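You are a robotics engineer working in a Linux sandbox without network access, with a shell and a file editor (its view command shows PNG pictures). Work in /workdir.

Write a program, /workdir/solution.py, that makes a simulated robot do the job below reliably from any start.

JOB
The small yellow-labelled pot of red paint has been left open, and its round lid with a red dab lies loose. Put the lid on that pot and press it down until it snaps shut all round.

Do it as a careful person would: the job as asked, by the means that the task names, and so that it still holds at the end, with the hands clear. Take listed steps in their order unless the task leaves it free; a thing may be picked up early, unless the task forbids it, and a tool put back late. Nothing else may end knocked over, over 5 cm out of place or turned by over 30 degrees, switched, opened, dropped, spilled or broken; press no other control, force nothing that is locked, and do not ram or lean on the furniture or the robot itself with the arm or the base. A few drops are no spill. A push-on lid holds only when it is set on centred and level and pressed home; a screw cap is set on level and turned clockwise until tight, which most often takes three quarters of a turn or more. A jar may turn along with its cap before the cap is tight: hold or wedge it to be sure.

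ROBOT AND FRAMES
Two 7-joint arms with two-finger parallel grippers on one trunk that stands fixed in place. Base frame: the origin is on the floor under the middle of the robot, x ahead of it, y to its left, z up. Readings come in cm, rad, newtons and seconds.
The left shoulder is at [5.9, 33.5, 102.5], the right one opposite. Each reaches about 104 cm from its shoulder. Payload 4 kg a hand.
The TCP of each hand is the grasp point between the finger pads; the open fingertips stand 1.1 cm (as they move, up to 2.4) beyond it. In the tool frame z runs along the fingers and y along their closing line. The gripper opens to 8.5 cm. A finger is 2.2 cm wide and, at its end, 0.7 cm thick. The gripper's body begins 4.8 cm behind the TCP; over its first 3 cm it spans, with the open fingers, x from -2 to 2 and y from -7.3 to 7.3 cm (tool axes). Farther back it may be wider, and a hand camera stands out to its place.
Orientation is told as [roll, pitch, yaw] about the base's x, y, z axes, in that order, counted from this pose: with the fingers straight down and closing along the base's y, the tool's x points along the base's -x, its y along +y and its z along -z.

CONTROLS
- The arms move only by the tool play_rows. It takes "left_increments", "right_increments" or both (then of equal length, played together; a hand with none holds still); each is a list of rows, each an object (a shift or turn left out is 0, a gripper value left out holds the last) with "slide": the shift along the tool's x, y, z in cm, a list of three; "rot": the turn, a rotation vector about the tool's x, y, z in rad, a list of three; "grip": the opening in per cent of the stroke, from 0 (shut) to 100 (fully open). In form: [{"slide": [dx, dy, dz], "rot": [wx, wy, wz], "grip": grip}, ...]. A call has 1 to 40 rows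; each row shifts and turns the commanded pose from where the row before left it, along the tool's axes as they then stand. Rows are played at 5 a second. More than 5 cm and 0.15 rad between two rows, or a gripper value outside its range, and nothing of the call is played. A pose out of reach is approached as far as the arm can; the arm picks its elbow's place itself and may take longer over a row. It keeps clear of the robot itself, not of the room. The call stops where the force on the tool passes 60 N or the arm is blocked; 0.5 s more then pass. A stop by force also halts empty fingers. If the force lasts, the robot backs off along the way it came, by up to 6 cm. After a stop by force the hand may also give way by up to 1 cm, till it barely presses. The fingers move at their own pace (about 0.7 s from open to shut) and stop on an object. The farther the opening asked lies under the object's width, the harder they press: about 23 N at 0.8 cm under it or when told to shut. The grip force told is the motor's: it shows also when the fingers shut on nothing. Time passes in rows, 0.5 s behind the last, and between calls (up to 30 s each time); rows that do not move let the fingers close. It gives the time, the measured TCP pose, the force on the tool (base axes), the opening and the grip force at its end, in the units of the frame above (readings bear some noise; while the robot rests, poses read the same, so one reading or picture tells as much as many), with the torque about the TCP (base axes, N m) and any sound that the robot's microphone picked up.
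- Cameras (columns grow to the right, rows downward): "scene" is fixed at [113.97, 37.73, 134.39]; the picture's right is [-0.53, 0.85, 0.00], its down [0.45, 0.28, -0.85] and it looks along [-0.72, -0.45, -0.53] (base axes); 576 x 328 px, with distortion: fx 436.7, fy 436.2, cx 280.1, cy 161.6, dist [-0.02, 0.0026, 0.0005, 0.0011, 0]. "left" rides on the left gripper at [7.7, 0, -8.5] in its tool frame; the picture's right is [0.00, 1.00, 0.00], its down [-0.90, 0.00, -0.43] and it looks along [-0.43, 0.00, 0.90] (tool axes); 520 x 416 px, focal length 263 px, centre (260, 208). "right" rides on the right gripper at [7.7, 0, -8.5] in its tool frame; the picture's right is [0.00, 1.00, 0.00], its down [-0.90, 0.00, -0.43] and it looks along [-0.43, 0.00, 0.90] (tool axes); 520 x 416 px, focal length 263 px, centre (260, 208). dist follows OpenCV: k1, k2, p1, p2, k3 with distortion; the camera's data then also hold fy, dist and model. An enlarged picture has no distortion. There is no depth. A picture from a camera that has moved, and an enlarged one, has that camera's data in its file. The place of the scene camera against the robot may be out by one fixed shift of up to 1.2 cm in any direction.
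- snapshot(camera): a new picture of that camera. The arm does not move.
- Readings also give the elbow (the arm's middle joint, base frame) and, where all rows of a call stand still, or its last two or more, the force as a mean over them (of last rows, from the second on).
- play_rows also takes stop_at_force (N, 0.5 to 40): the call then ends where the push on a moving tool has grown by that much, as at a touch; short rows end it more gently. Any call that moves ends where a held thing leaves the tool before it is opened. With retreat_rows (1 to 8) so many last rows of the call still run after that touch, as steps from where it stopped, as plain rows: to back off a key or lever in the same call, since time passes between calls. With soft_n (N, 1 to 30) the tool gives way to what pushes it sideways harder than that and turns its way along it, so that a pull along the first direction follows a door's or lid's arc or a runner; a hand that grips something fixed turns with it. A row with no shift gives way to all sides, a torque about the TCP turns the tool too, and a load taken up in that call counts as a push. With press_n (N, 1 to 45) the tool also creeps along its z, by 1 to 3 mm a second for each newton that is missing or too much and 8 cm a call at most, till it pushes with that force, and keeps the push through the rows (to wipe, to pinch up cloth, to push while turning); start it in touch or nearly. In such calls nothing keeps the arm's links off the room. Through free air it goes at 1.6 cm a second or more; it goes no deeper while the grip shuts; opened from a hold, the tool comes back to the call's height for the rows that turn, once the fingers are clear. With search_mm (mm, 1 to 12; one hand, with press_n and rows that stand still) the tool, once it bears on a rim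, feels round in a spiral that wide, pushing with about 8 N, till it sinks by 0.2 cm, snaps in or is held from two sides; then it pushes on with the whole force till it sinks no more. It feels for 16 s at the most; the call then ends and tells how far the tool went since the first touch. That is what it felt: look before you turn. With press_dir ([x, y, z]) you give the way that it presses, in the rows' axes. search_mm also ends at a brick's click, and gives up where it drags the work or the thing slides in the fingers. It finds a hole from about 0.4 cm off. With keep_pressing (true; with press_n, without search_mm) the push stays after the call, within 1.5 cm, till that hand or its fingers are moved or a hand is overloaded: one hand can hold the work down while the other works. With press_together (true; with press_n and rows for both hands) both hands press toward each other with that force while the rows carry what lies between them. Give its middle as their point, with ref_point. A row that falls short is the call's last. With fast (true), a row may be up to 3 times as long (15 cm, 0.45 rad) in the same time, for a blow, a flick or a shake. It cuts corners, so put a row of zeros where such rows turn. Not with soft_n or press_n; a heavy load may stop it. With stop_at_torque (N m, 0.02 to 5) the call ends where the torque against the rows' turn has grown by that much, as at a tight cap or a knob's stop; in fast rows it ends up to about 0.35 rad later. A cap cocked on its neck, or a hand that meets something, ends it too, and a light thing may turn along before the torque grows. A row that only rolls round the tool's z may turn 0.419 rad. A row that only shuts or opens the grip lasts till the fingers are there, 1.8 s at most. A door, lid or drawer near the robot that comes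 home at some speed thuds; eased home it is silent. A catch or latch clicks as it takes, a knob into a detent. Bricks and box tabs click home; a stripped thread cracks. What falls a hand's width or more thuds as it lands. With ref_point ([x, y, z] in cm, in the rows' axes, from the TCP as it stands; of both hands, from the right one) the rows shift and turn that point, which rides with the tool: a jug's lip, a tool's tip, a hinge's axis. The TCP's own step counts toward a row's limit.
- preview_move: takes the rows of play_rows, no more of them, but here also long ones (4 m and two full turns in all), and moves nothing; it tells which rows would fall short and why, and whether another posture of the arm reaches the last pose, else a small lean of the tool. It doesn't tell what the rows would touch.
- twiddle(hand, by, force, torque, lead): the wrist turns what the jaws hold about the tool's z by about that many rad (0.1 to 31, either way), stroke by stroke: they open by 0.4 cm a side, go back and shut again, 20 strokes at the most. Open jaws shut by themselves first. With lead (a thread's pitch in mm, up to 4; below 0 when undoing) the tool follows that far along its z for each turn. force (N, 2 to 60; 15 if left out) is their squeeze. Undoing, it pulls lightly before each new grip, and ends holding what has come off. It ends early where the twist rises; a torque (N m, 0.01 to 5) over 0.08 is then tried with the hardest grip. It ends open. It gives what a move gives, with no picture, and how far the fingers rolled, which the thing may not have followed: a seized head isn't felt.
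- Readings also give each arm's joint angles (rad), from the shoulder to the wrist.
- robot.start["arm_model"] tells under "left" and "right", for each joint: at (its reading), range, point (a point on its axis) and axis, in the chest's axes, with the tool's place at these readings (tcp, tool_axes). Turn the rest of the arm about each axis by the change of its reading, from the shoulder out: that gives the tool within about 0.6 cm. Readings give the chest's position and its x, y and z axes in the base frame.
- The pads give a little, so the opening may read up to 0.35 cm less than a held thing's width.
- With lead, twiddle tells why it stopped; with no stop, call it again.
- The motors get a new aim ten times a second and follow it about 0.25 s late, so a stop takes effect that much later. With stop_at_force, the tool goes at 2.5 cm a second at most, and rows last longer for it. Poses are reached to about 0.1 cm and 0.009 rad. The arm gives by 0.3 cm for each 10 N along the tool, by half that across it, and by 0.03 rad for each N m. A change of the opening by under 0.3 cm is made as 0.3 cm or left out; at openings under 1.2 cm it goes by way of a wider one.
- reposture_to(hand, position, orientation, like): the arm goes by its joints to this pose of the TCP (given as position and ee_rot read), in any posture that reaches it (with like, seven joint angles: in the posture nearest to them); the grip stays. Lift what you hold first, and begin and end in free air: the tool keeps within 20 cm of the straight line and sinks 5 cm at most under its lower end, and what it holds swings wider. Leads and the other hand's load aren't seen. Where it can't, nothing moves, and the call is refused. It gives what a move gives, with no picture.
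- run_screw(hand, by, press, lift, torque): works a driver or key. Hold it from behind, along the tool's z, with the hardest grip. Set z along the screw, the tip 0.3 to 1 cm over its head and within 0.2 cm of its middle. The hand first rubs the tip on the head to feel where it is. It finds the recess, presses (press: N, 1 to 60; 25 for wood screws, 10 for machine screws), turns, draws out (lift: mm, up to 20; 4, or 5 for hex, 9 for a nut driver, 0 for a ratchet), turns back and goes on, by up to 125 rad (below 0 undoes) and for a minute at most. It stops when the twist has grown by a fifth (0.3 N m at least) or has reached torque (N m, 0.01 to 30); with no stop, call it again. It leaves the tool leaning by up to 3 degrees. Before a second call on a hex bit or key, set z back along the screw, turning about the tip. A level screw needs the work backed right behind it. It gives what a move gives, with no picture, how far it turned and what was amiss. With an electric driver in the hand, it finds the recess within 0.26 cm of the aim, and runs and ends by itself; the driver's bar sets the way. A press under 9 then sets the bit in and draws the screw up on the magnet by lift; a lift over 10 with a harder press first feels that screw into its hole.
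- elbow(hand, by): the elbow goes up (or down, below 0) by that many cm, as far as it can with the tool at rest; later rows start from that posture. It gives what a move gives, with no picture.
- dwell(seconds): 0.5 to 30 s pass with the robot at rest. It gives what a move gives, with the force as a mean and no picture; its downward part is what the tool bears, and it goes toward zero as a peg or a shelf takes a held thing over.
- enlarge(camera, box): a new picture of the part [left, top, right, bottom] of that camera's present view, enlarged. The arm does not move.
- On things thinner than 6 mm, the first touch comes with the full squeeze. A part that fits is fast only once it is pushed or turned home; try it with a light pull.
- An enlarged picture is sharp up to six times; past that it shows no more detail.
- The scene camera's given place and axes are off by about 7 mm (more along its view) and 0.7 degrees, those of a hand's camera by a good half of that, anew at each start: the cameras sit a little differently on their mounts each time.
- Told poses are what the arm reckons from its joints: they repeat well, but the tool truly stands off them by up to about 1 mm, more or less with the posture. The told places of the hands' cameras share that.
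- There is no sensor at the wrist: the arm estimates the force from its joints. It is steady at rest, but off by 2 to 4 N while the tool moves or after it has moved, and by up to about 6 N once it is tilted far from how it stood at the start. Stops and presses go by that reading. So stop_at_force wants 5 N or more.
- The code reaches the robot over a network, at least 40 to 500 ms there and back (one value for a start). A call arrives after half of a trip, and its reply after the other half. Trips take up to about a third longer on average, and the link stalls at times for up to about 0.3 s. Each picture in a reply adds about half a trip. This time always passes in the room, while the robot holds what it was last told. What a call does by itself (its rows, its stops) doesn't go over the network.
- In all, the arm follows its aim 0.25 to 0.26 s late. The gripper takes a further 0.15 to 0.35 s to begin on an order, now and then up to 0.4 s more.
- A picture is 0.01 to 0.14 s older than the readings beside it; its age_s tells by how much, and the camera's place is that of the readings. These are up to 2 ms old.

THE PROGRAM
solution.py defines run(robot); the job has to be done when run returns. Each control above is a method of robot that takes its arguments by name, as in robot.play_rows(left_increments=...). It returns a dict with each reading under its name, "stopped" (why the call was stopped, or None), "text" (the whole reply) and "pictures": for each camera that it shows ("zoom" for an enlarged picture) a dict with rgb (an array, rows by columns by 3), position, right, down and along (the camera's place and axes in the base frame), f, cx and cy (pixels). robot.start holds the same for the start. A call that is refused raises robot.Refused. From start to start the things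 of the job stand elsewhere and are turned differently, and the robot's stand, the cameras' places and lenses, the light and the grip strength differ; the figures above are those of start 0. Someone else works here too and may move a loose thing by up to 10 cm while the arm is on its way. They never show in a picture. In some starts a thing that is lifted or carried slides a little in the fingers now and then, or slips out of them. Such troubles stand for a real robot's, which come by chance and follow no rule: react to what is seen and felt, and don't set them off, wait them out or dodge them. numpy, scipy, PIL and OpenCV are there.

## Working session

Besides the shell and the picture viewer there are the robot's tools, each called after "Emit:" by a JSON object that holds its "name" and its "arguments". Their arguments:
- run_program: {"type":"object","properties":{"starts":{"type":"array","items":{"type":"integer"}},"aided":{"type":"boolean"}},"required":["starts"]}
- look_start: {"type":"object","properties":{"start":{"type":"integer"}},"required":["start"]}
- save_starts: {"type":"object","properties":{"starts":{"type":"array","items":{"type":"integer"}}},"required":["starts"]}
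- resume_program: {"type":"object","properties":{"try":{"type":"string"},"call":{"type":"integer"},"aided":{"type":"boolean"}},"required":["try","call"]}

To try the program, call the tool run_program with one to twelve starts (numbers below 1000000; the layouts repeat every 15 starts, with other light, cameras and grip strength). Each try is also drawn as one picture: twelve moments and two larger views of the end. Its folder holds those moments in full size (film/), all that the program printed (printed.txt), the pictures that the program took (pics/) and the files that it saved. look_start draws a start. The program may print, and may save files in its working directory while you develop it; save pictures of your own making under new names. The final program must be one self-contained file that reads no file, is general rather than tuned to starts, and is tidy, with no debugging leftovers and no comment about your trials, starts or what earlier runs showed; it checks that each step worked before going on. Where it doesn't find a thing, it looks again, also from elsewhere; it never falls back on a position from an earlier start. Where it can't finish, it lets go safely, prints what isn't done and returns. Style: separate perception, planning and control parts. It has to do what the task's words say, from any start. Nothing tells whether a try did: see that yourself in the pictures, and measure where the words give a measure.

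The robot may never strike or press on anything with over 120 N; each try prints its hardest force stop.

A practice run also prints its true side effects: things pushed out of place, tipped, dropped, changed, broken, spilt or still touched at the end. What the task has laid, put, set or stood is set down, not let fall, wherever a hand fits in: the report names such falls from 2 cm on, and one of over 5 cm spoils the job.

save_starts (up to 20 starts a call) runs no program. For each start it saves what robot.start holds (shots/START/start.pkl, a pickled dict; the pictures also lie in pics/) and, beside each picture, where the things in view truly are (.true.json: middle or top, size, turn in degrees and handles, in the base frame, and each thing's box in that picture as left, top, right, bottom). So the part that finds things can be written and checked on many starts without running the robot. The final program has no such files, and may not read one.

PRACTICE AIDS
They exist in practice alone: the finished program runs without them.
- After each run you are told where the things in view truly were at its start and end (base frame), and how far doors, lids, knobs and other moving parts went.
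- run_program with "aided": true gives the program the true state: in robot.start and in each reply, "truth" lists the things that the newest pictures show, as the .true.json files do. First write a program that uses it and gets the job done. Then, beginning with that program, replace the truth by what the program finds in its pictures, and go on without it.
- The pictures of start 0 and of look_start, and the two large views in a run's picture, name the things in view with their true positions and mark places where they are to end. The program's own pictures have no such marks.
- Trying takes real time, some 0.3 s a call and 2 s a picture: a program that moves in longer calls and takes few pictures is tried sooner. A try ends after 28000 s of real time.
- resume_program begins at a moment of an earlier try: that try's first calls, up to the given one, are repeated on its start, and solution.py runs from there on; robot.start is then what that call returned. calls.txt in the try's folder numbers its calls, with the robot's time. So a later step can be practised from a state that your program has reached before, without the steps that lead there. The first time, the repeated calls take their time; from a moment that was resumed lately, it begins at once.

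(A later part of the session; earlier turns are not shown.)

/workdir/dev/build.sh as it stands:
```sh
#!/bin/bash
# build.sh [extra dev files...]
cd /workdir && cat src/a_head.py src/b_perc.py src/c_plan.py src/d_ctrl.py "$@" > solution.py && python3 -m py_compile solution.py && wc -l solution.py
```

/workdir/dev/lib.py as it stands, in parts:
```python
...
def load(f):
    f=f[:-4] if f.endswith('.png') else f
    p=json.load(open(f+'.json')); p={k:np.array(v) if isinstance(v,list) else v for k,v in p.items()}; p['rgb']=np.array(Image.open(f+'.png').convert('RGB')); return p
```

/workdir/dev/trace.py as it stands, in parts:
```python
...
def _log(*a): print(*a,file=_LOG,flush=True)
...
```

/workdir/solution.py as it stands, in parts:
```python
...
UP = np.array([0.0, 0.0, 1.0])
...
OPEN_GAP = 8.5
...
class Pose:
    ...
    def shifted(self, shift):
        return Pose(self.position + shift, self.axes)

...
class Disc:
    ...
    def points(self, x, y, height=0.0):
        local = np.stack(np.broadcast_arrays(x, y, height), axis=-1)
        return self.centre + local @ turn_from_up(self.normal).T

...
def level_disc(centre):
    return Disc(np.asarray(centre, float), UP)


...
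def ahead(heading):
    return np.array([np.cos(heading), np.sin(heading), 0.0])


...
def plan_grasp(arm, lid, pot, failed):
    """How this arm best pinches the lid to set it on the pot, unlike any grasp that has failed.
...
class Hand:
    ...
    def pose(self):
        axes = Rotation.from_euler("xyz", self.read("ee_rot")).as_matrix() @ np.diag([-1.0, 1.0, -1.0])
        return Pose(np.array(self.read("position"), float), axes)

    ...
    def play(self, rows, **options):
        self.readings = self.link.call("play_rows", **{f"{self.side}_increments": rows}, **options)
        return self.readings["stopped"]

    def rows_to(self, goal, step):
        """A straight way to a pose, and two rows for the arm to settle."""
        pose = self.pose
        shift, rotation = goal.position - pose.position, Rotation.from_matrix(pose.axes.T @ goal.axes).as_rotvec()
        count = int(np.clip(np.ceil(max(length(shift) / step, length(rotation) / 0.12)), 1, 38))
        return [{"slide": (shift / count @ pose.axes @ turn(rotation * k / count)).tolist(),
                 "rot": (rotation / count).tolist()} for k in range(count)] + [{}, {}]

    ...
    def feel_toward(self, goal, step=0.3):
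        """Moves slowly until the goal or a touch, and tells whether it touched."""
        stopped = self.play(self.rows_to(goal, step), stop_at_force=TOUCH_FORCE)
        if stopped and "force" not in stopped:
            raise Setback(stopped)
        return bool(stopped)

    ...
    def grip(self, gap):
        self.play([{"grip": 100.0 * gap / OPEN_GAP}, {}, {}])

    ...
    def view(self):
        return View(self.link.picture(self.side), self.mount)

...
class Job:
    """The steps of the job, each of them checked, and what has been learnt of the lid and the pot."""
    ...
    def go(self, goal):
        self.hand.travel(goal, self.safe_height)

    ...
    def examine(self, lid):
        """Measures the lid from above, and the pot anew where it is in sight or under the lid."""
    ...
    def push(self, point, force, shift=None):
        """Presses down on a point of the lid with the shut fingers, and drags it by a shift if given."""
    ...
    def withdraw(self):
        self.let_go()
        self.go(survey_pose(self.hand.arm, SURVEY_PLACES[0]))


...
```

Emit:
{"name": "run_program", "arguments": {"starts": [200,201,202,203,204,205,206,207,208,209,210,211]}}

```text
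start 200: the program ran to its end; ended at 70 s after 45 calls; force stops 0; side effects: none; picture: runs/019_start200/film.png
truly, at the start (base frame, cm): red paint pot middle [76.8, -13.3, 80.0], turned 64.0 degrees; red paint pot lid middle [77.0, 7.0, 76.4], turned -90.0 degrees
truly, at the end (base frame, cm): red paint pot middle [76.8, -13.3, 80.0], turned 64.0 degrees; red paint pot lid middle [76.8, -13.3, 82.9], turned -103.0 degrees; folded apron middle [79.0, -33.6, 79.0], turned -90.0 degrees; plywood board middle [78.3, -32.9, 76.5], turned -93.0 degrees; gift tag middle [78.8, -36.5, 80.8], turned -82.0 degrees
Done: the lid was heard to snap, and sits centred and level on the pot.

start 201: the program ran to its end; ended at 84 s after 45 calls; force stops 0; side effects: none; picture: runs/019_start201/film.png
truly, at the start (base frame, cm): red paint pot middle [74.6, -10.7, 80.0], turned -76.0 degrees; gift tag middle [83.8, -31.5, 80.8], turned -82.0 degrees; red paint pot lid middle [82.0, 12.0, 76.4], turned -90.0 degrees; folded apron middle [84.0, -28.6, 79.0], turned -90.0 degrees; plywood board middle [83.3, -27.9, 76.5], turned -93.0 degrees
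truly, at the end (base frame, cm): red paint pot middle [74.6, -10.7, 80.0], turned -76.0 degrees; red paint pot lid middle [74.6, -10.7, 82.9], turned -102.0 degrees; folded apron middle [84.0, -28.6, 79.0], turned -90.0 degrees; gift tag middle [83.8, -31.5, 80.8], turned -82.0 degrees; plywood board middle [83.3, -27.9, 76.5], turned -93.0 degrees
Done: the lid was heard to snap, and sits centred and level on the pot.

start 202: the program ran to its end; ended at 96 s after 57 calls; force stops 0; side effects: none; picture: runs/019_start202/film.png
truly, at the start (base frame, cm): red paint pot middle [83.2, -12.7, 80.0], turned -69.0 degrees; red paint pot lid middle [72.0, 2.0, 76.4], turned -90.0 degrees; gift tag middle [73.8, -41.5, 80.8], turned -82.0 degrees; folded apron middle [74.0, -38.6, 79.0], turned -90.0 degrees; plywood board middle [73.3, -37.9, 76.5], turned -93.0 degrees
truly, at the end (base frame, cm): red paint pot middle [83.2, -12.9, 80.0], turned -68.0 degrees; red paint pot lid middle [83.2, -12.9, 82.9], turned -102.0 degrees; folded apron middle [74.0, -38.6, 79.0], turned -90.0 degrees; plywood board middle [73.3, -37.9, 76.5], turned -93.0 degrees; gift tag middle [73.8, -41.5, 80.8], turned -82.0 degrees; flowered beaker middle [94.7, -28.3, 81.1], turned -65.0 degrees; white paint brush middle [97.6, -27.7, 85.9], turned -78.0 degrees
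Done: the lid was heard to snap, and sits centred and level on the pot.

start 203: the program ran to its end; ended at 77 s after 45 calls; force stops 0; side effects: none; picture: runs/019_start203/film.png
truly, at the start (base frame, cm): red paint pot middle [85.6, -15.0, 80.0], turned -165.0 degrees; red paint pot lid middle [82.0, 2.0, 76.4], turned -90.0 degrees
truly, at the end (base frame, cm): red paint pot middle [85.6, -15.0, 80.0], turned -165.0 degrees; red paint pot lid middle [85.6, -15.0, 82.9], turned -103.0 degrees; folded apron middle [84.0, -38.6, 79.0], turned -90.0 degrees
Done: the lid was heard to snap, and sits centred and level on the pot.

start 204: the program ran to its end; ended at 70 s after 45 calls; force stops 0; side effects: none; picture: runs/019_start204/film.png
truly, at the start (base frame, cm): red paint pot middle [76.7, -14.7, 80.0], turned -7.0 degrees; gift tag middle [73.8, -36.5, 80.8], turned -82.0 degrees; folded apron middle [74.0, -33.6, 79.0], turned -90.0 degrees; plywood board middle [73.3, -32.9, 76.5], turned -93.0 degrees; red paint pot lid middle [72.0, 7.0, 76.4], turned -90.0 degrees
truly, at the end (base frame, cm): red paint pot middle [76.6, -14.6, 80.0], turned -7.0 degrees; red paint pot lid middle [76.6, -14.6, 82.9], turned -106.0 degrees; folded apron middle [74.0, -33.6, 79.0], turned -90.0 degrees; plywood board middle [73.3, -32.9, 76.5], turned -93.0 degrees; gift tag middle [73.8, -36.5, 80.8], turned -82.0 degrees; flowered beaker middle [94.7, -23.3, 81.1], turned -65.0 degrees; white paint brush middle [97.6, -22.7, 85.9], turned -78.0 degrees
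Done: the lid was heard to snap, and sits centred and level on the pot.

start 205: the program ran to its end; ended at 68 s after 45 calls; force stops 0; side effects: none; picture: runs/019_start205/film.png
truly, at the start (base frame, cm): red paint pot middle [85.6, -7.8, 80.0], turned 117.0 degrees; gift tag middle [83.8, -31.5, 80.8], turned -82.0 degrees; folded apron middle [84.0, -28.6, 79.0], turned -90.0 degrees; plywood board middle [83.3, -27.9, 76.5], turned -93.0 degrees
truly, at the end (base frame, cm): red paint pot middle [85.6, -7.8, 80.0], turned 117.0 degrees; red paint pot lid middle [85.6, -7.8, 82.9], turned -103.0 degrees; folded apron middle [84.0, -28.6, 79.0], turned -90.0 degrees; gift tag middle [83.8, -31.5, 80.8], turned -82.0 degrees; plywood board middle [83.3, -27.9, 76.5], turned -93.0 degrees
Done: the lid was heard to snap, and sits centred and level on the pot.

start 206: the program ran to its end; ended at 67 s after 45 calls; force stops 0; side effects: none; picture: runs/019_start206/film.png
truly, at the start (base frame, cm): red paint pot middle [81.8, -15.6, 80.0], turned -59.0 degrees; gift tag middle [83.8, -36.5, 80.8], turned -82.0 degrees; folded apron middle [84.0, -33.6, 79.0], turned -90.0 degrees
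truly, at the end (base frame, cm): red paint pot middle [81.8, -15.6, 80.0], turned -59.0 degrees; red paint pot lid middle [81.8, -15.6, 82.9], turned -103.0 degrees; folded apron middle [84.0, -33.6, 79.0], turned -90.0 degrees; plywood board middle [83.3, -32.9, 76.5], turned -93.0 degrees; gift tag middle [83.8, -36.5, 80.8], turned -82.0 degrees
Done: the lid was heard to snap, and sits centred and level on the pot.

start 207: the program ran to its end; ended at 68 s after 45 calls; force stops 0; side effects: none; picture: runs/019_start207/film.png
truly, at the start (base frame, cm): red paint pot middle [72.9, -14.6, 80.0], turned -52.0 degrees; gift tag middle [73.8, -36.5, 80.8], turned -82.0 degrees; folded apron middle [74.0, -33.6, 79.0], turned -90.0 degrees; plywood board middle [73.3, -32.9, 76.5], turned -93.0 degrees; red paint pot lid middle [72.0, 7.0, 76.4], turned -90.0 degrees
truly, at the end (base frame, cm): red paint pot middle [72.9, -14.6, 80.0], turned -52.0 degrees; red paint pot lid middle [72.9, -14.6, 82.9], turned -102.0 degrees; folded apron middle [74.0, -33.6, 79.0], turned -90.0 degrees; plywood board middle [73.3, -32.9, 76.5], turned -93.0 degrees; gift tag middle [73.8, -36.5, 80.8], turned -82.0 degrees; flowered beaker middle [94.7, -23.3, 81.1], turned -65.0 degrees; white paint brush middle [97.6, -22.7, 85.9], turned -78.0 degrees
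Done: the lid was heard to snap, and sits centred and level on the pot.

start 208: the program ran to its end; ended at 67 s after 45 calls; force stops 0; side effects: none; picture: runs/019_start208/film.png
truly, at the start (base frame, cm): red paint pot middle [83.2, -5.9, 80.0], turned 64.0 degrees; red paint pot lid middle [72.0, 12.0, 76.4], turned -90.0 degrees; gift tag middle [73.8, -31.5, 80.8], turned -82.0 degrees
truly, at the end (base frame, cm): red paint pot middle [83.2, -5.9, 80.0], turned 64.0 degrees; red paint pot lid middle [83.2, -5.9, 82.9], turned -106.0 degrees; folded apron middle [74.1, -28.6, 79.0], turned -90.0 degrees; gift tag middle [73.8, -31.5, 80.8], turned -82.0 degrees; plywood board middle [73.3, -27.9, 76.5], turned -93.0 degrees; flowered beaker middle [94.7, -18.3, 81.1], turned -65.0 degrees; white paint brush middle [97.6, -17.7, 85.9], turned -78.0 degrees; flowered beaker middle [94.7, -28.8, 81.1], turned -69.0 degrees; pink-flecked paint brush middle [97.7, -28.7, 86.2], turned -90.0 degrees
Done: the lid was heard to snap, and sits centred and level on the pot.

start 209: the program ran to its end; ended at 61 s after 45 calls; force stops 0; side effects: none; picture: runs/019_start209/film.png
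truly, at the start (base frame, cm): red paint pot middle [72.3, -12.9, 80.0], turned -125.0 degrees; gift tag middle [73.8, -36.5, 80.8], turned -82.0 degrees; folded apron middle [74.1, -33.6, 79.0], turned -90.0 degrees; plywood board middle [73.3, -32.9, 76.5], turned -93.0 degrees; red paint pot lid middle [72.0, 7.0, 76.4], turned -90.0 degrees
truly, at the end (base frame, cm): red paint pot middle [72.3, -12.8, 80.0], turned -125.0 degrees; red paint pot lid middle [72.3, -12.8, 82.9], turned -100.0 degrees; folded apron middle [74.1, -33.6, 79.0], turned -90.0 degrees; plywood board middle [73.3, -32.9, 76.5], turned -93.0 degrees; gift tag middle [73.8, -36.5, 80.8], turned -82.0 degrees; flowered beaker middle [94.7, -23.3, 81.1], turned -65.0 degrees; white paint brush middle [97.6, -22.7, 85.9], turned -78.0 degrees
Done: the lid was heard to snap, and sits centred and level on the pot.

start 210: the program ran to its end; ended at 79 s after 59 calls; force stops 0; side effects: none; picture: runs/019_start210/film.png
truly, at the start (base frame, cm): red paint pot middle [76.5, -7.2, 80.0], turned -111.0 degrees; red paint pot lid middle [72.0, 7.0, 76.4], turned -90.0 degrees
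truly, at the end (base frame, cm): red paint pot middle [76.5, -7.3, 80.0], turned -111.0 degrees; red paint pot lid middle [76.5, -7.3, 82.9], turned -100.0 degrees; folded apron middle [74.0, -33.6, 79.0], turned -90.0 degrees; plywood board middle [73.3, -32.9, 76.5], turned -93.0 degrees; gift tag middle [73.8, -36.5, 80.8], turned -82.0 degrees; flowered beaker middle [94.7, -23.3, 81.1], turned -65.0 degrees; white paint brush middle [97.6, -22.7, 85.9], turned -78.0 degrees
Starting over: stopped in row 5 (right hand): the held thing left the tool; the commanded pose is now the measured one.
Done: the lid was heard to snap, and sits centred and level on the pot.

start 211: the program ran to its end; ended at 68 s after 45 calls; force stops 0; side effects: none; picture: runs/019_start211/film.png
truly, at the start (base frame, cm): red paint pot middle [84.9, -17.4, 80.0], turned -103.0 degrees; red paint pot lid middle [77.0, 2.0, 76.4], turned -90.0 degrees
truly, at the end (base frame, cm): red paint pot middle [84.9, -17.4, 80.0], turned -103.0 degrees; red paint pot lid middle [84.9, -17.4, 82.9], turned -105.0 degrees; folded apron middle [79.0, -38.6, 79.0], turned -90.0 degrees; plywood board middle [78.3, -37.9, 76.5], turned -93.0 degrees; gift tag middle [78.8, -41.5, 80.8], turned -82.0 degrees
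Done: the lid was heard to snap, and sits centred and level on the pot.
```

```bash
cd /workdir && cut -c1-200 runs/019_start202/calls.txt | sed -n 18,60p; ls runs/019_start202 runs/019_start202/pics | tr '\n' ' '
```

```text
18 30.0 s enlarge
19 33.0 s play_rows
20 35.4 s play_rows
21 37.6 s play_rows
22 40.0 s play_rows
23 40.3 s snapshot
24 40.7 s enlarge
25 42.7 s play_rows
26 43.0 s snapshot
27 43.4 s enlarge
28 45.9 s play_rows
29 48.1 s play_rows
30 49.8 s play_rows
31 51.2 s play_rows
32 52.8 s play_rows
33 53.1 s snapshot
34 53.6 s enlarge
35 56.4 s play_rows
36 58.2 s play_rows
37 61.7 s play_rows
38 63.7 s play_rows
39 65.1 s play_rows
40 66.4 s play_rows
41 67.8 s play_rows
42 69.8 s play_rows
43 72.2 s play_rows
44 73.5 s play_rows
45 73.8 s snapshot
46 74.3 s enlarge
47 77.1 s play_rows
48 78.7 s play_rows
49 81.9 s play_rows
50 83.9 s play_rows
51 86.1 s play_rows
52 88.4 s play_rows
53 89.8 s play_rows
54 90.1 s snapshot
55 90.6 s enlarge
56 92.5 s play_rows
57 95.4 s play_rows
runs/019_start202: calls.txt film film.png pics printed.txt solution.py  runs/019_start202/pics: 000_left.json 000_left.png 000_right.json 000_right.png 000_scene.json 000_scene.png 008_right.json 008_right.png 009_zoom.json 009_zoom.png 010_right.json 010_right.png 011_zoom.json 011_zoom.png 014_right.json 014_right.png 015_zoom.json 015_zoom.png 016_right.json 016_right.png 017_zoom.json 017_zoom.png 021_right.json 021_right.png 022_zoom.json 022_zoom.png 028_right.json 028_right.png 029_zoom.json 029_zoom.png 032_right.json 032_right.png 033_zoom.json 033_zoom.png 041_right.json 041_right.png 042_zoom.json 042_zoom.png 057_right.json 057_right.png 058_zoom.json 058_zoom.png 069_right.json 069_right.png 070_zoom.json 070_zoom.png 
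```

View /workdir/runs/019_start202/film.png

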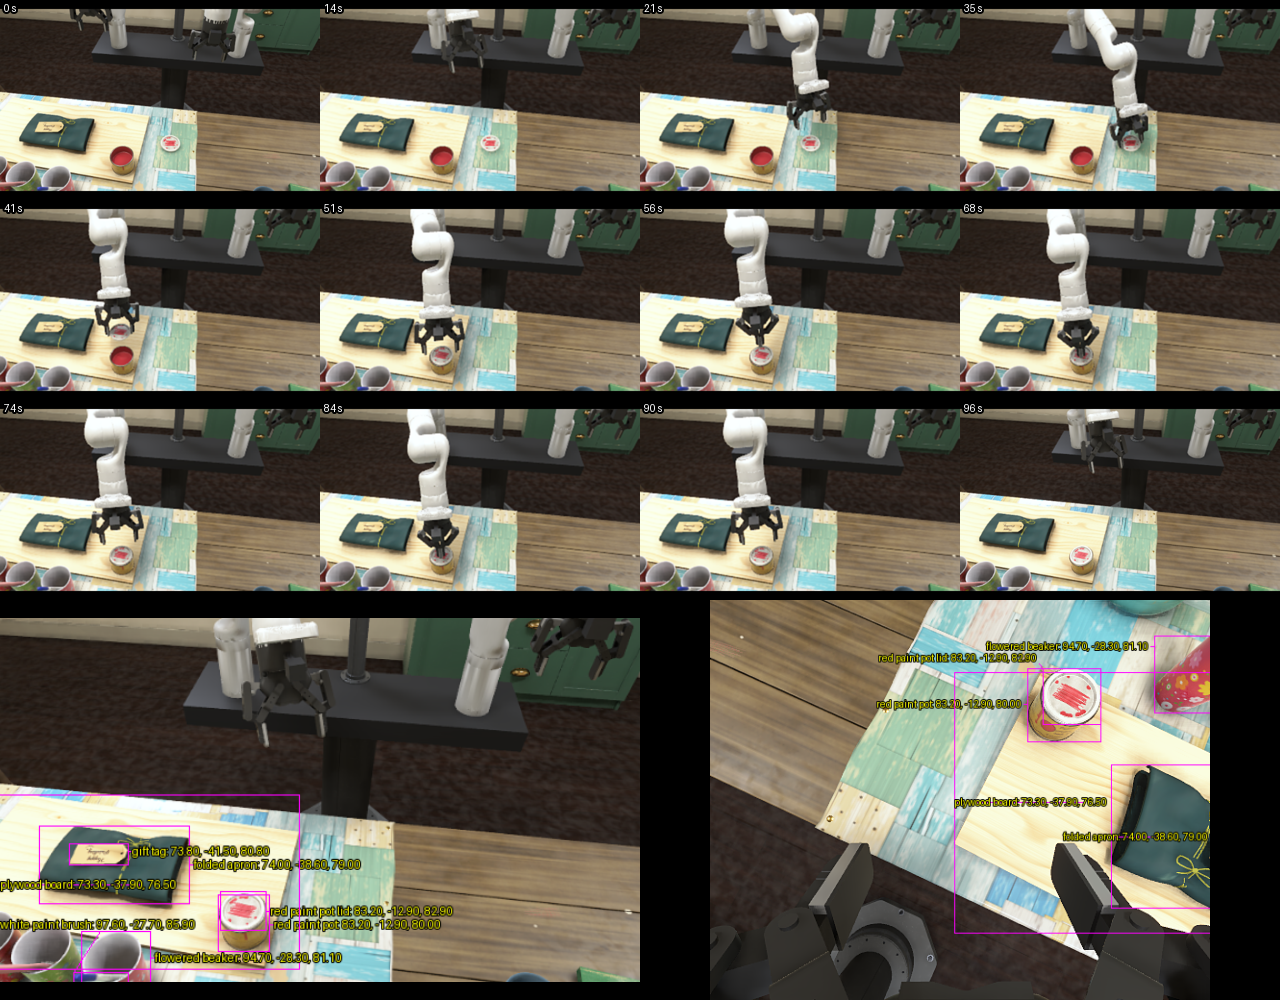

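```bash
cd /workdir && d=runs/019_start202/pics; python3 dev/sheet.py /tmp/s.png 3 $d/022_zoom.png $d/029_zoom.png $d/033_zoom.png $d/042_zoom.png $d/058_zoom.png $d/070_zoom.png; cat dev/sheet.py
```

```text
import sys
from PIL import Image
out=sys.argv[1]; n=int(sys.argv[2]); ims=[Image.open(f).convert('RGB') for f in sys.argv[3:]]
w=max(i.size[0] for i in ims); h=max(i.size[1] for i in ims)
S=Image.new('RGB',(w*n,h*((len(ims)+n-1)//n)))
for i,m in enumerate(ims): S.paste(m,((i%n)*w,(i//n)*h))
S.save(out)
```

View /tmp/s.png

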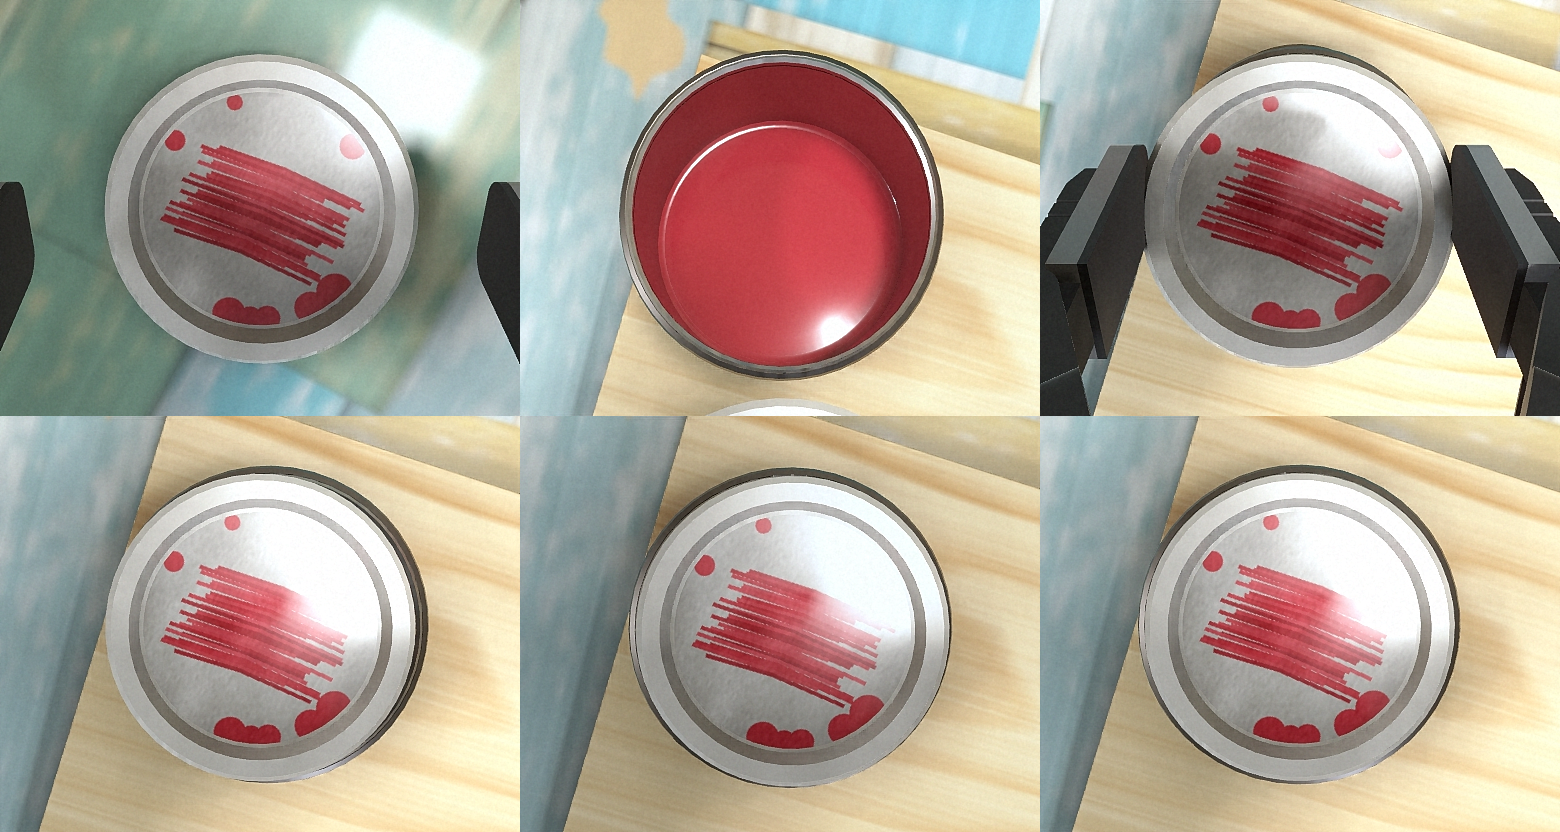

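Emit:
{"name": "run_program", "arguments": {"starts": [1001,2002,3003,4004,5005,6006,7007,8008,9009,10010,11011,12012]}}

```text
start 1001: the program ran to its end; ended at 73 s after 45 calls; force stops 0; side effects: none; picture: runs/020_start1001/film.png
truly, at the start (base frame, cm): red paint pot middle [81.8, -15.6, 80.0], turned -59.0 degrees
truly, at the end (base frame, cm): red paint pot middle [81.8, -15.5, 80.0], turned -59.0 degrees; red paint pot lid middle [81.8, -15.5, 82.9], turned -105.0 degrees; folded apron middle [84.0, -33.6, 79.0], turned -90.0 degrees; plywood board middle [83.3, -32.9, 76.5], turned -93.0 degrees; gift tag middle [83.8, -36.5, 80.8], turned -82.0 degrees
Done: the lid was heard to snap, and sits centred and level on the pot.

start 2002: the program ran to its end; ended at 78 s after 45 calls; force stops 0; side effects: none; picture: runs/020_start2002/film.png
truly, at the start (base frame, cm): red paint pot middle [83.2, -12.7, 80.0], turned -69.0 degrees; folded apron middle [74.0, -38.6, 79.0], turned -90.0 degrees; gift tag middle [73.8, -41.5, 80.8], turned -82.0 degrees; plywood board middle [73.3, -37.9, 76.5], turned -93.0 degrees; red paint pot lid middle [72.0, 2.0, 76.4], turned -90.0 degrees
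truly, at the end (base frame, cm): red paint pot middle [83.2, -12.7, 80.0], turned -69.0 degrees; red paint pot lid middle [83.2, -12.7, 82.9], turned -103.0 degrees; folded apron middle [74.0, -38.6, 79.0], turned -90.0 degrees; plywood board middle [73.3, -37.9, 76.5], turned -93.0 degrees; gift tag middle [73.8, -41.5, 80.8], turned -82.0 degrees; flowered beaker middle [94.7, -28.3, 81.1], turned -65.0 degrees
truly, parts that move: left screen wing turns from -100 (shut) to 100 (open) degrees: -34.7 at the start, -34.7 to -34.7 on the way, -34.7 at the end
Done: the lid was heard to snap, and sits centred and level on the pot.

start 3003: the program ran to its end; ended at 72 s after 45 calls; force stops 0; side effects: none; picture: runs/020_start3003/film.png
truly, at the start (base frame, cm): red paint pot middle [83.9, -8.5, 80.0], turned 109.0 degrees; gift tag middle [78.8, -36.5, 80.8], turned -82.0 degrees; folded apron middle [79.0, -33.6, 79.0], turned -90.0 degrees; plywood board middle [78.3, -32.9, 76.5], turned -93.0 degrees; red paint pot lid middle [77.0, 7.0, 76.4], turned -90.0 degrees
truly, at the end (base frame, cm): red paint pot middle [83.9, -8.5, 80.0], turned 109.0 degrees; red paint pot lid middle [83.9, -8.5, 82.9], turned -100.0 degrees; folded apron middle [79.0, -33.6, 79.0], turned -90.0 degrees; plywood board middle [78.3, -32.9, 76.5], turned -93.0 degrees; gift tag middle [78.8, -36.5, 80.8], turned -82.0 degrees
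Done: the lid was heard to snap, and sits centred and level on the pot.

start 4004: the program ran to its end; ended at 71 s after 45 calls; force stops 0; side effects: none; picture: runs/020_start4004/film.png
truly, at the start (base frame, cm): red paint pot middle [72.3, -12.9, 80.0], turned -125.0 degrees; red paint pot lid middle [72.0, 7.0, 76.4], turned -90.0 degrees
truly, at the end (base frame, cm): red paint pot middle [72.3, -12.9, 80.0], turned -125.0 degrees; red paint pot lid middle [72.3, -12.9, 82.9], turned -103.0 degrees; folded apron middle [74.0, -33.6, 79.0], turned -90.0 degrees; plywood board middle [73.3, -32.9, 76.5], turned -93.0 degrees; gift tag middle [73.8, -36.5, 80.8], turned -82.0 degrees; flowered beaker middle [94.7, -23.3, 81.1], turned -65.0 degrees; white paint brush middle [97.6, -22.7, 85.9], turned -78.0 degrees
Done: the lid was heard to snap, and sits centred and level on the pot.

start 5005: the program ran to its end; ended at 88 s after 45 calls; force stops 0; side effects: none; picture: runs/020_start5005/film.png
truly, at the start (base frame, cm): red paint pot middle [85.6, -7.8, 80.0], turned 117.0 degrees; gift tag middle [83.8, -31.5, 80.8], turned -82.0 degrees; folded apron middle [84.0, -28.6, 79.0], turned -90.0 degrees; plywood board middle [83.3, -27.9, 76.5], turned -93.0 degrees
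truly, at the end (base frame, cm): red paint pot middle [85.6, -8.0, 80.0], turned 117.0 degrees; red paint pot lid middle [85.6, -8.0, 82.9], turned -101.0 degrees; folded apron middle [84.0, -28.6, 79.0], turned -90.0 degrees; gift tag middle [83.8, -31.5, 80.8], turned -82.0 degrees; plywood board middle [83.3, -27.9, 76.5], turned -93.0 degrees
Done: the lid was heard to snap, and sits centred and level on the pot.

start 6006: the program ran to its end; ended at 72 s after 45 calls; force stops 0; side effects: none; picture: runs/020_start6006/film.png
truly, at the start (base frame, cm): red paint pot middle [74.6, -10.7, 80.0], turned -76.0 degrees; red paint pot lid middle [82.0, 12.0, 76.4], turned -90.0 degrees; gift tag middle [83.8, -31.5, 80.8], turned -82.0 degrees; folded apron middle [84.0, -28.6, 79.0], turned -90.0 degrees; plywood board middle [83.3, -27.9, 76.5], turned -93.0 degrees
truly, at the end (base frame, cm): red paint pot middle [74.6, -10.7, 80.0], turned -76.0 degrees; red paint pot lid middle [74.6, -10.7, 82.9], turned -101.0 degrees; folded apron middle [84.0, -28.6, 79.0], turned -90.0 degrees; gift tag middle [83.8, -31.5, 80.8], turned -82.0 degrees; plywood board middle [83.3, -27.9, 76.5], turned -93.0 degrees
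Done: the lid was heard to snap, and sits centred and level on the pot.

start 7007: the program ran to its end; ended at 74 s after 45 calls; force stops 0; side effects: none; picture: runs/020_start7007/film.png
truly, at the start (base frame, cm): red paint pot middle [74.7, -15.2, 80.0], turned 19.0 degrees; gift tag middle [73.8, -36.5, 80.8], turned -82.0 degrees; folded apron middle [74.0, -33.6, 79.0], turned -90.0 degrees; plywood board middle [73.3, -32.9, 76.5], turned -93.0 degrees; red paint pot lid middle [72.0, 7.0, 76.4], turned -90.0 degrees
truly, at the end (base frame, cm): red paint pot middle [74.7, -15.2, 80.0], turned 19.0 degrees; red paint pot lid middle [74.7, -15.2, 82.9], turned -105.0 degrees; folded apron middle [74.0, -33.6, 79.0], turned -90.0 degrees; plywood board middle [73.3, -32.9, 76.5], turned -93.0 degrees; gift tag middle [73.8, -36.5, 80.8], turned -82.0 degrees; flowered beaker middle [94.7, -23.3, 81.1], turned -65.0 degrees; white paint brush middle [97.6, -22.7, 85.9], turned -78.0 degrees
Done: the lid was heard to snap, and sits centred and level on the pot.

start 8008: the program ran to its end; ended at 62 s after 45 calls; force stops 0; side effects: none; picture: runs/020_start8008/film.png
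truly, at the start (base frame, cm): red paint pot middle [83.2, -5.9, 80.0], turned 64.0 degrees; gift tag middle [73.8, -31.5, 80.8], turned -82.0 degrees; folded apron middle [74.0, -28.6, 79.0], turned -90.0 degrees; plywood board middle [73.3, -27.9, 76.5], turned -93.0 degrees
truly, at the end (base frame, cm): red paint pot middle [83.2, -5.9, 80.0], turned 64.0 degrees; red paint pot lid middle [83.2, -5.9, 82.9], turned -104.0 degrees; folded apron middle [74.0, -28.6, 79.0], turned -90.0 degrees; gift tag middle [73.8, -31.5, 80.8], turned -82.0 degrees; plywood board middle [73.3, -27.9, 76.5], turned -93.0 degrees; flowered beaker middle [94.7, -18.3, 81.1], turned -65.0 degrees; white paint brush middle [97.6, -17.7, 85.9], turned -78.0 degrees; flowered beaker middle [94.7, -28.8, 81.1], turned -69.0 degrees; pink-flecked paint brush middle [97.7, -28.7, 86.2], turned -90.0 degrees
Done: the lid was heard to snap, and sits centred and level on the pot.

start 9009: the program ran to its end; ended at 86 s after 59 calls; force stops 0; side effects: none; picture: runs/020_start9009/film.png
truly, at the start (base frame, cm): red paint pot middle [76.7, -14.7, 80.0], turned -7.0 degrees; red paint pot lid middle [72.0, 7.0, 76.4], turned -90.0 degrees
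truly, at the end (base frame, cm): red paint pot middle [76.7, -14.7, 80.0], turned -7.0 degrees; red paint pot lid middle [76.7, -14.7, 82.9], turned -102.0 degrees; folded apron middle [74.1, -33.6, 79.0], turned -90.0 degrees; plywood board middle [73.4, -32.9, 76.5], turned -93.0 degrees; gift tag middle [73.8, -36.5, 80.8], turned -82.0 degrees; flowered beaker middle [94.7, -23.3, 81.1], turned -65.0 degrees; white paint brush middle [97.6, -22.7, 85.9], turned -78.0 degrees
Starting over: stopped in row 6 (right hand): the held thing left the tool; the commanded pose is now the measured one.
Done: the lid was heard to snap, and sits centred and level on the pot.

start 10010: the program ran to its end; ended at 86 s after 45 calls; force stops 0; side effects: none; picture: runs/020_start10010/film.png
truly, at the start (base frame, cm): red paint pot middle [76.8, -13.3, 80.0], turned 64.0 degrees; gift tag middle [78.8, -36.5, 80.8], turned -82.0 degrees; folded apron middle [79.0, -33.6, 79.0], turned -90.0 degrees; plywood board middle [78.3, -32.9, 76.5], turned -93.0 degrees
truly, at the end (base frame, cm): red paint pot middle [76.8, -13.3, 80.0], turned 65.0 degrees; red paint pot lid middle [76.8, -13.3, 83.0], turned -104.0 degrees; folded apron middle [79.0, -33.6, 79.0], turned -90.0 degrees; plywood board middle [78.3, -32.9, 76.5], turned -93.0 degrees; gift tag middle [78.8, -36.5, 80.8], turned -82.0 degrees
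Done: the lid was heard to snap, and sits centred and level on the pot.

start 11011: the program ran to its end; ended at 85 s after 60 calls; force stops 0; side effects: none; picture: runs/020_start11011/film.png
truly, at the start (base frame, cm): red paint pot middle [84.9, -17.4, 80.0], turned -103.0 degrees; red paint pot lid middle [77.0, 2.0, 76.4], turned -90.0 degrees; folded apron middle [79.0, -38.6, 79.0], turned -90.0 degrees; gift tag middle [78.8, -41.5, 80.8], turned -82.0 degrees; plywood board middle [78.3, -37.9, 76.5], turned -93.0 degrees
truly, at the end (base frame, cm): red paint pot middle [84.9, -17.4, 80.0], turned -103.0 degrees; red paint pot lid middle [84.9, -17.4, 82.9], turned -105.0 degrees; folded apron middle [79.0, -38.6, 79.0], turned -90.0 degrees; plywood board middle [78.3, -37.9, 76.5], turned -93.0 degrees; gift tag middle [78.8, -41.5, 80.8], turned -82.0 degrees
Starting over: stopped in row 9 (right hand): the held thing left the tool; the commanded pose is now the measured one.
Done: the lid was heard to snap, and sits centred and level on the pot.

start 12012: the program ran to its end; ended at 83 s after 45 calls; force stops 0; side effects: none; picture: runs/020_start12012/film.png
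truly, at the start (base frame, cm): red paint pot middle [72.9, -14.6, 80.0], turned -52.0 degrees; gift tag middle [73.8, -36.5, 80.8], turned -82.0 degrees; folded apron middle [74.0, -33.6, 79.0], turned -90.0 degrees; red paint pot lid middle [72.0, 7.0, 76.4], turned -90.0 degrees; plywood board middle [73.3, -32.9, 76.5], turned -93.0 degrees
truly, at the end (base frame, cm): red paint pot middle [72.9, -14.6, 80.0], turned -52.0 degrees; red paint pot lid middle [72.9, -14.6, 82.9], turned -105.0 degrees; folded apron middle [74.0, -33.6, 79.0], turned -90.0 degrees; plywood board middle [73.3, -32.9, 76.5], turned -93.0 degrees; gift tag middle [73.8, -36.5, 80.8], turned -82.0 degrees; flowered beaker middle [94.7, -23.3, 81.1], turned -65.0 degrees; white paint brush middle [97.6, -22.7, 85.9], turned -78.0 degrees
Done: the lid was heard to snap, and sits centred and level on the pot.
```

```bash
cd /workdir && for r in 017_start146 018_start159 017_start150; do echo $r; grep -E "grip<set_on|press<|feel_toward<push|measure_rim_under|ease_off|measure_lid" runs/$r/trace.txt | tail -9 | cut -c1-230; done; grep -h "SNAP" runs/01[2-8]*/trace.txt | sed 's/.*F\[/F[/' | cut -c1-150 | head -30
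```

```text
017_start146
      measure_lid 0.2s [ 81.72 -15.55  85.34] tilt 0.8 s0.96 err [-0.08 -0.04 -0.06]
43 grip<set_on r p[81.56, -15.62, 84.69] rot[0.025, 0.562, -2.899] F[0.2, -0.1, -1.8] gap 8.51/0 | pot [81.8, -15.7, 80.0]/0 lid [81.8, -15.7, 83.0]/0
      measure_lid 0.2s [ 81.64 -15.66  83.35] tilt 0.3 s0.96 err [-0.17  0.04 -0.05]
      measure_rim_under 0.0s [ 81.60 -15.68  82.71] tilt 0.0 s0.36 err [-0.20  0.02 -0.19]
50 feel_toward<push<press_home r p[81.83, -15.68, 86.0] rot[0.002, 0.365, -2.913] F[0.2, -0.2, 2.8] gap 0.00/11 STOP hand): the force on the tool changed  HEARD: SNAP | pot [81.8, -15.7, 80.0]/0 lid [81.8, -15.7, 83.0]/0
51 press<push<press_home r p[81.82, -15.65, 85.94] rot[-0.009, 0.381, -2.918] F[1.1, -0.1, 18.8] gap 0.00/11 | pot [81.8, -15.7, 80.0]/0 lid [81.8, -15.7, 83.0]/0
52 ease_off<push<press_home r p[82.47, -15.44, 88.22] rot[-0.007, 0.361, -2.917] F[-0.1, -1.5, -0.7] gap 0.00/16 | pot [81.8, -15.7, 80.0]/0 lid [81.8, -15.7, 83.0]/0
      measure_lid 0.2s [ 81.65 -15.71  83.35] tilt 0.5 s0.96 err [-0.16 -0.01 -0.05]
      measure_rim_under 0.0s [ 81.61 -15.69  82.71] tilt 0.0 s0.34 err [-0.19  0.01 -0.19]
018_start159
      measure_lid 0.2s [ 76.62 -14.66  85.45] tilt 0.3 s0.92 err [-0.08  0.04 -0.05]
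47 grip<set_on r p[76.71, -14.69, 84.87] rot[0.002, 0.361, -2.887] F[-0.3, -0.9, -2.4] gap 8.51/0 HEARD: SNAP | pot [76.7, -14.7, 80.0]/0 lid [76.7, -14.7, 83.0]/0
      measure_lid 0.2s [ 76.64 -14.65  83.38] tilt 0.4 s0.98 err [-0.06  0.05 -0.02]
      measure_rim_under 0.0s [ 76.63 -14.67  82.84] tilt 0.0 s0.41 err [-0.07  0.03 -0.06]
54 feel_toward<push<press_home r p[76.78, -14.59, 86.02] rot[0.0, 0.363, -2.882] F[-2.3, 1.1, 0.9] gap 0.00/26 STOP hand): the force on the tool changed  | pot [76.7, -14.7, 80.0]/0 lid [76.7, -14.7, 83.0]/0
55 press<push<press_home r p[76.75, -14.63, 85.96] rot[-0.004, 0.38, -2.885] F[-0.8, -1.0, 19.9] gap 0.00/27 | pot [76.7, -14.7, 80.0]/0 lid [76.7, -14.7, 83.0]/0
56 ease_off<push<press_home r p[77.46, -14.36, 88.29] rot[-0.003, 0.356, -2.885] F[0.2, 1.3, 0.0] gap 0.00/20 | pot [76.7, -14.7, 80.0]/0 lid [76.7, -14.7, 83.0]/0
      measure_lid 0.2s [ 76.63 -14.64  83.38] tilt 0.4 s0.97 err [-0.06  0.06 -0.02]
      measure_rim_under 0.0s [ 76.63 -14.66  82.84] tilt 0.0 s0.43 err [-0.07  0.04 -0.06]
017_start150
      measure_lid 0.3s [76.45 -7.24 85.38] tilt 0.3 s0.90 err [-0.05 -0.04 -0.02]
30 grip<set_on r p[76.65, -7.15, 84.77] rot[0.004, 0.368, -2.784] F[-0.7, 1.4, 1.9] gap 8.53/0 | pot [76.5, -7.2, 80.0]/0 lid [76.5, -7.2, 83.0]/0
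      measure_lid 0.3s [76.45 -7.24 83.37] tilt 0.2 s0.95 err [-0.05 -0.04 -0.03]
      measure_rim_under 0.0s [76.40 -7.25 82.78] tilt 0.0 s0.44 err [-0.10 -0.05 -0.12]
37 feel_toward<push<press_home r p[76.62, -7.21, 85.97] rot[0.002, 0.367, -2.784] F[-0.8, 0.5, 2.1] gap 0.00/30 STOP hand): the force on the tool changed  | pot [76.5, -7.2, 80.0]/0 lid [76.5, -7.3, 83.0]/0
38 press<push<press_home r p[76.53, -7.19, 85.8] rot[0.002, 0.386, -2.791] F[-0.2, 1.7, 18.8] gap 0.00/30 HEARD: SNAP | pot [76.5, -7.2, 80.0]/0 lid [76.5, -7.2, 82.9]/0
39 ease_off<push<press_home r p[77.22, -6.91, 88.22] rot[-0.002, 0.358, -2.793] F[-0.3, 1.0, 0.2] gap 0.00/31 | pot [76.5, -7.2, 80.0]/0 lid [76.5, -7.2, 82.9]/0
      measure_lid 0.3s [76.46 -7.24 83.24] tilt 0.2 s0.94 err [-0.04 -0.04 -0.06]
      measure_rim_under 0.0s [76.44 -7.23 82.78] tilt 0.0 s0.45 err [-0.06 -0.03 -0.12]
F[1.7, -1.4, 18.7] gap 0.00/13 HEARD: SNAP | pot [76.5, -7.2, 80.0]/0 lid [76.5, -7.2, 82.9]/0
F[-1.3, -1.4, 17.9] gap 0.00/11 HEARD: SNAP | pot [84.9, -17.4, 80.0]/0 lid [84.9, -17.4, 82.9]/0
F[-0.7, -0.3, 19.4] gap 0.00/15 HEARD: SNAP | pot [74.6, -10.7, 80.0]/0 lid [74.6, -10.7, 82.9]/0
F[0.2, -0.6, 19.7] gap 0.00/26 HEARD: SNAP | pot [72.9, -14.6, 80.0]/0 lid [72.9, -14.6, 82.9]/0
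F[-0.8, -0.3, 19.0] gap 0.00/18 HEARD: SNAP | pot [83.1, -6.0, 80.0]/0 lid [83.1, -6.0, 82.9]/0
F[-3.1, 1.0, 19.7] gap 0.00/12 HEARD: SNAP | pot [72.3, -12.9, 80.0]/0 lid [72.4, -12.9, 82.9]/0
F[1.3, -1.7, 17.9] gap 0.00/32 HEARD: SNAP | pot [76.5, -7.2, 80.0]/0 lid [76.5, -7.2, 82.9]/0
F[-0.1, 0.5, 17.5] gap 0.00/23 HEARD: SNAP | pot [84.9, -17.4, 80.0]/0 lid [84.9, -17.4, 82.9]/0
F[-4.1, -2.0, 20.3] gap 0.00/29 HEARD: SNAP | pot [74.7, -15.1, 80.0]/0 lid [74.7, -15.1, 82.9]/0
F[-1.5, -1.5, -1.6] gap 0.00/35 STOP hand): the force on the tool changed  HEARD: SNAP | pot [83.9, -8.5, 80.0]/0 lid [83.9, -8.5, 83.0]/0
F[0.9, 0.8, 17.1] gap 0.00/26 HEARD: SNAP | pot [86.0, -10.2, 80.0]/0 lid [86.0, -10.2, 82.9]/0
F[2.0, 1.8, 18.0] gap 0.00/14 HEARD: SNAP | pot [76.8, -13.3, 80.0]/0 lid [76.8, -13.3, 82.9]/0
F[-0.2, -0.4, 18.8] gap 0.00/14 HEARD: SNAP | pot [74.6, -10.7, 80.0]/0 lid [74.6, -10.7, 82.9]/0
F[1.4, 0.1, 18.0] gap 0.00/35 HEARD: SNAP | pot [83.2, -12.7, 80.0]/0 lid [83.2, -12.7, 82.9]/0
F[3.0, 0.7, 17.5] gap 0.00/28 HEARD: SNAP | pot [85.6, -15.0, 80.0]/0 lid [85.6, -15.0, 82.9]/0
F[-1.9, -1.6, 19.3] gap 0.00/33 HEARD: SNAP | pot [76.7, -14.7, 80.0]/0 lid [76.7, -14.7, 82.9]/0
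F[2.0, -0.8, 17.2] gap 0.00/17 HEARD: SNAP | pot [85.6, -7.8, 80.0]/0 lid [85.6, -7.8, 82.9]/0
F[0.0, 2.5, 0.2] gap 0.00/16 STOP hand): the force on the tool changed  HEARD: SNAP | pot [84.9, -17.4, 80.0]/0 lid [84.9, -17.5, 83.0]/0
F[0.8, -0.9, 18.3] gap 0.00/29 HEARD: SNAP | pot [74.7, -15.2, 80.0]/0 lid [74.7, -15.2, 82.9]/0
F[1.7, -1.0, 17.0] gap 0.00/34 HEARD: SNAP | pot [84.4, -8.3, 80.0]/0 lid [84.4, -8.3, 82.9]/0
F[0.3, -1.1, 17.1] gap 0.00/20 HEARD: SNAP | pot [85.9, -10.1, 80.0]/0 lid [85.9, -10.1, 82.9]/0
F[-2.7, 1.1, 20.0] gap 0.00/18 HEARD: SNAP | pot [76.7, -13.3, 80.0]/0 lid [76.7, -13.3, 82.9]/0
F[1.7, -0.3, 17.0] gap 0.00/23 HEARD: SNAP | pot [83.2, -12.7, 80.0]/0 lid [83.2, -12.7, 82.9]/0
F[0.3, -0.1, 17.9] gap 0.00/28 HEARD: SNAP | pot [85.6, -15.0, 80.0]/0 lid [85.6, -15.0, 82.9]/0
F[-1.9, -1.0, 17.5] gap 0.00/17 HEARD: SNAP | pot [85.6, -7.8, 80.0]/0 lid [85.6, -7.8, 82.9]/0
F[-2.6, 0.4, 18.9] gap 0.00/31 HEARD: SNAP | pot [74.6, -10.7, 80.0]/0 lid [74.6, -10.7, 82.9]/0
F[3.7, 1.9, 16.0] gap 0.00/24 HEARD: SNAP | pot [83.2, -12.7, 80.0]/0 lid [83.2, -12.7, 82.9]/0
F[-1.9, -2.1, 18.3] gap 0.00/32 HEARD: SNAP | pot [85.6, -15.1, 80.0]/0 lid [85.6, -15.1, 82.9]/0
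F[0.6, 0.3, 18.6] gap 0.00/23 HEARD: SNAP | pot [76.7, -14.7, 80.0]/0 lid [76.7, -14.7, 82.9]/0
F[0.8, -0.6, 18.3] gap 0.00/21 HEARD: SNAP | pot [85.6, -7.8, 80.0]/0 lid [85.6, -7.8, 82.9]/0
```

```bash
cd /workdir && cat dev/allround.py; tail -12 runs/020_start10010/calls.txt; sed -n '/hover/,/withdraw/p' runs/018_start159/trace.txt | cut -c1-220 | head -14
```

```text
def run(robot):
    job=Job(robot); job.finish(); _log('--- edge presses')
    lid=job.inspect(level_disc(job.pot.centre+0.4*UP))
    for a in np.arange(4)*np.pi/2:
        job.push(lid.points(*(3.0*ahead(a)[:2])),20.0)
        lid=job.inspect(lid)
    _log('--- pull')
    hand=job.hand
    g,_=plan_grasp(hand.arm,lid,job.pot); g=g.shifted(0.45*UP)
    job.go(g.shifted(4*UP)); hand.feel_toward(g); hand.grip(6.0)
    hand.play(hand.rows_to(hand.pose.shifted(1.0*UP),0.2)); hand.view()
    hand.feel_toward(hand.pose.shifted(-1.0*UP)); hand.grip(OPEN_GAP); job.withdraw()
34 62.0 s enlarge
35 65.1 s play_rows
36 67.1 s play_rows
37 70.5 s play_rows
38 72.7 s play_rows
39 75.2 s play_rows
40 77.7 s play_rows
41 79.3 s play_rows
42 79.9 s snapshot
43 80.6 s enlarge
44 82.7 s play_rows
45 85.5 s play_rows
42 move<go<carry<hover r p[76.71, -14.67, 86.65] rot[0.003, 0.36, -2.878] F[0.0, -0.3, 0.3] gap 6.95/29 | pot [76.7, -14.7, 80.0]/0 lid [76.7, -14.7, 85.1]/0
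43 view<hover<set_on | pot [76.7, -14.7, 80.0]/0 lid [76.7, -14.7, 85.1]/0
44 enlarged<close_up<hover<set_on | pot [76.7, -14.7, 80.0]/0 lid [76.7, -14.7, 85.1]/0
      measure_lid 0.2s [ 76.62 -14.66  85.45] tilt 0.3 s0.92 err [-0.08  0.04 -0.05]
      paint_shows_beside 0.0s False
45 feel_toward<set_on r p[76.79, -14.67, 85.25] rot[-0.004, 0.349, -2.88] F[-1.1, -0.2, -0.8] gap 6.92/35 | pot [76.7, -14.7, 80.0]/0 lid [76.7, -14.8, 83.2]/1
46 feel_toward<set_on r p[76.77, -14.68, 85.15] rot[0.002, 0.365, -2.887] F[-1.1, -0.8, 3.9] gap 6.92/35 | pot [76.7, -14.7, 80.0]/0 lid [76.7, -14.8, 83.0]/0
47 grip<set_on r p[76.71, -14.69, 84.87] rot[0.002, 0.361, -2.887] F[-0.3, -0.9, -2.4] gap 8.51/0 HEARD: SNAP | pot [76.7, -14.7, 80.0]/0 lid [76.7, -14.7, 83.0]/0
48 move<rise<go<examine r p[76.68, -14.65, 86.56] rot[0.002, 0.361, -2.887] F[-3.4, -0.3, 0.0] gap 8.51/0 | pot [76.7, -14.7, 80.0]/0 lid [76.7, -14.7, 83.0]/0
49 move<go<examine r p[75.43, -15.05, 90.34] rot[0.002, 0.361, -2.887] F[-1.3, 0.9, 1.8] gap 8.51/0 | pot [76.7, -14.7, 80.0]/0 lid [76.7, -14.7, 83.0]/0
50 view<examine | pot [76.7, -14.7, 80.0]/0 lid [76.7, -14.7, 83.0]/0
      spot_lid 0.1s [ 76.64 -14.65  83.29] tilt 0.0 s0.93 err [-0.06  0.05 -0.11]
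51 enlarged<close_up<examine | pot [76.7, -14.7, 80.0]/0 lid [76.7, -14.7, 83.0]/0
      measure_lid 0.2s [ 76.64 -14.65  83.38] tilt 0.4 s0.98 err [-0.06  0.05 -0.02]
```

```bash
cd /workdir && cp solution.py /tmp/clean.py && cat > dev/allround2.py <<'E'


def run(robot):
    st=_pk.load(open('/workdir/shots/0/start.pkl','rb')) if 'arm_model' not in robot.start else robot.start
    robot.start={**st,**robot.start}
    job=Job(robot); job.hand.readings=robot.start
    job.pot=level_disc([76.8,-13.3,82.85])
    lid=job.examine(level_disc(job.pot.centre+0.5*UP)); _log('--- edge presses')
    for a in np.arange(4)*np.pi/2:
        job.push(lid.points(*(3.0*ahead(a)[:2])),20.0)
        lid=job.examine(lid)
    print('further snap:',job.link.heard_snap)
    _log('--- pull')
    hand=job.hand
    _,g=plan_grasp(hand.arm,lid,job.pot,[]); 
    if g is None: _,g=plan_grasp(hand.arm,lid,level_disc([50,50,80]),[])
    g=g.shifted(0.45*UP)
    job.go(g.shifted(4*UP)); hand.feel_toward(g); hand.grip(6.0)
    hand.play(hand.rows_to(hand.pose.shifted(1.0*UP),0.2)); hand.view(); print('pulled',_T['pot']['centre'],_T['lid']['centre'])
    hand.feel_toward(hand.pose.shifted(-1.0*UP)); hand.grip(OPEN_GAP); job.withdraw()
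E
ls shots | head -3; dev/build.sh dev/trace.py dev/allround2.py
```

```text
0
1
10
1051 solution.py
```

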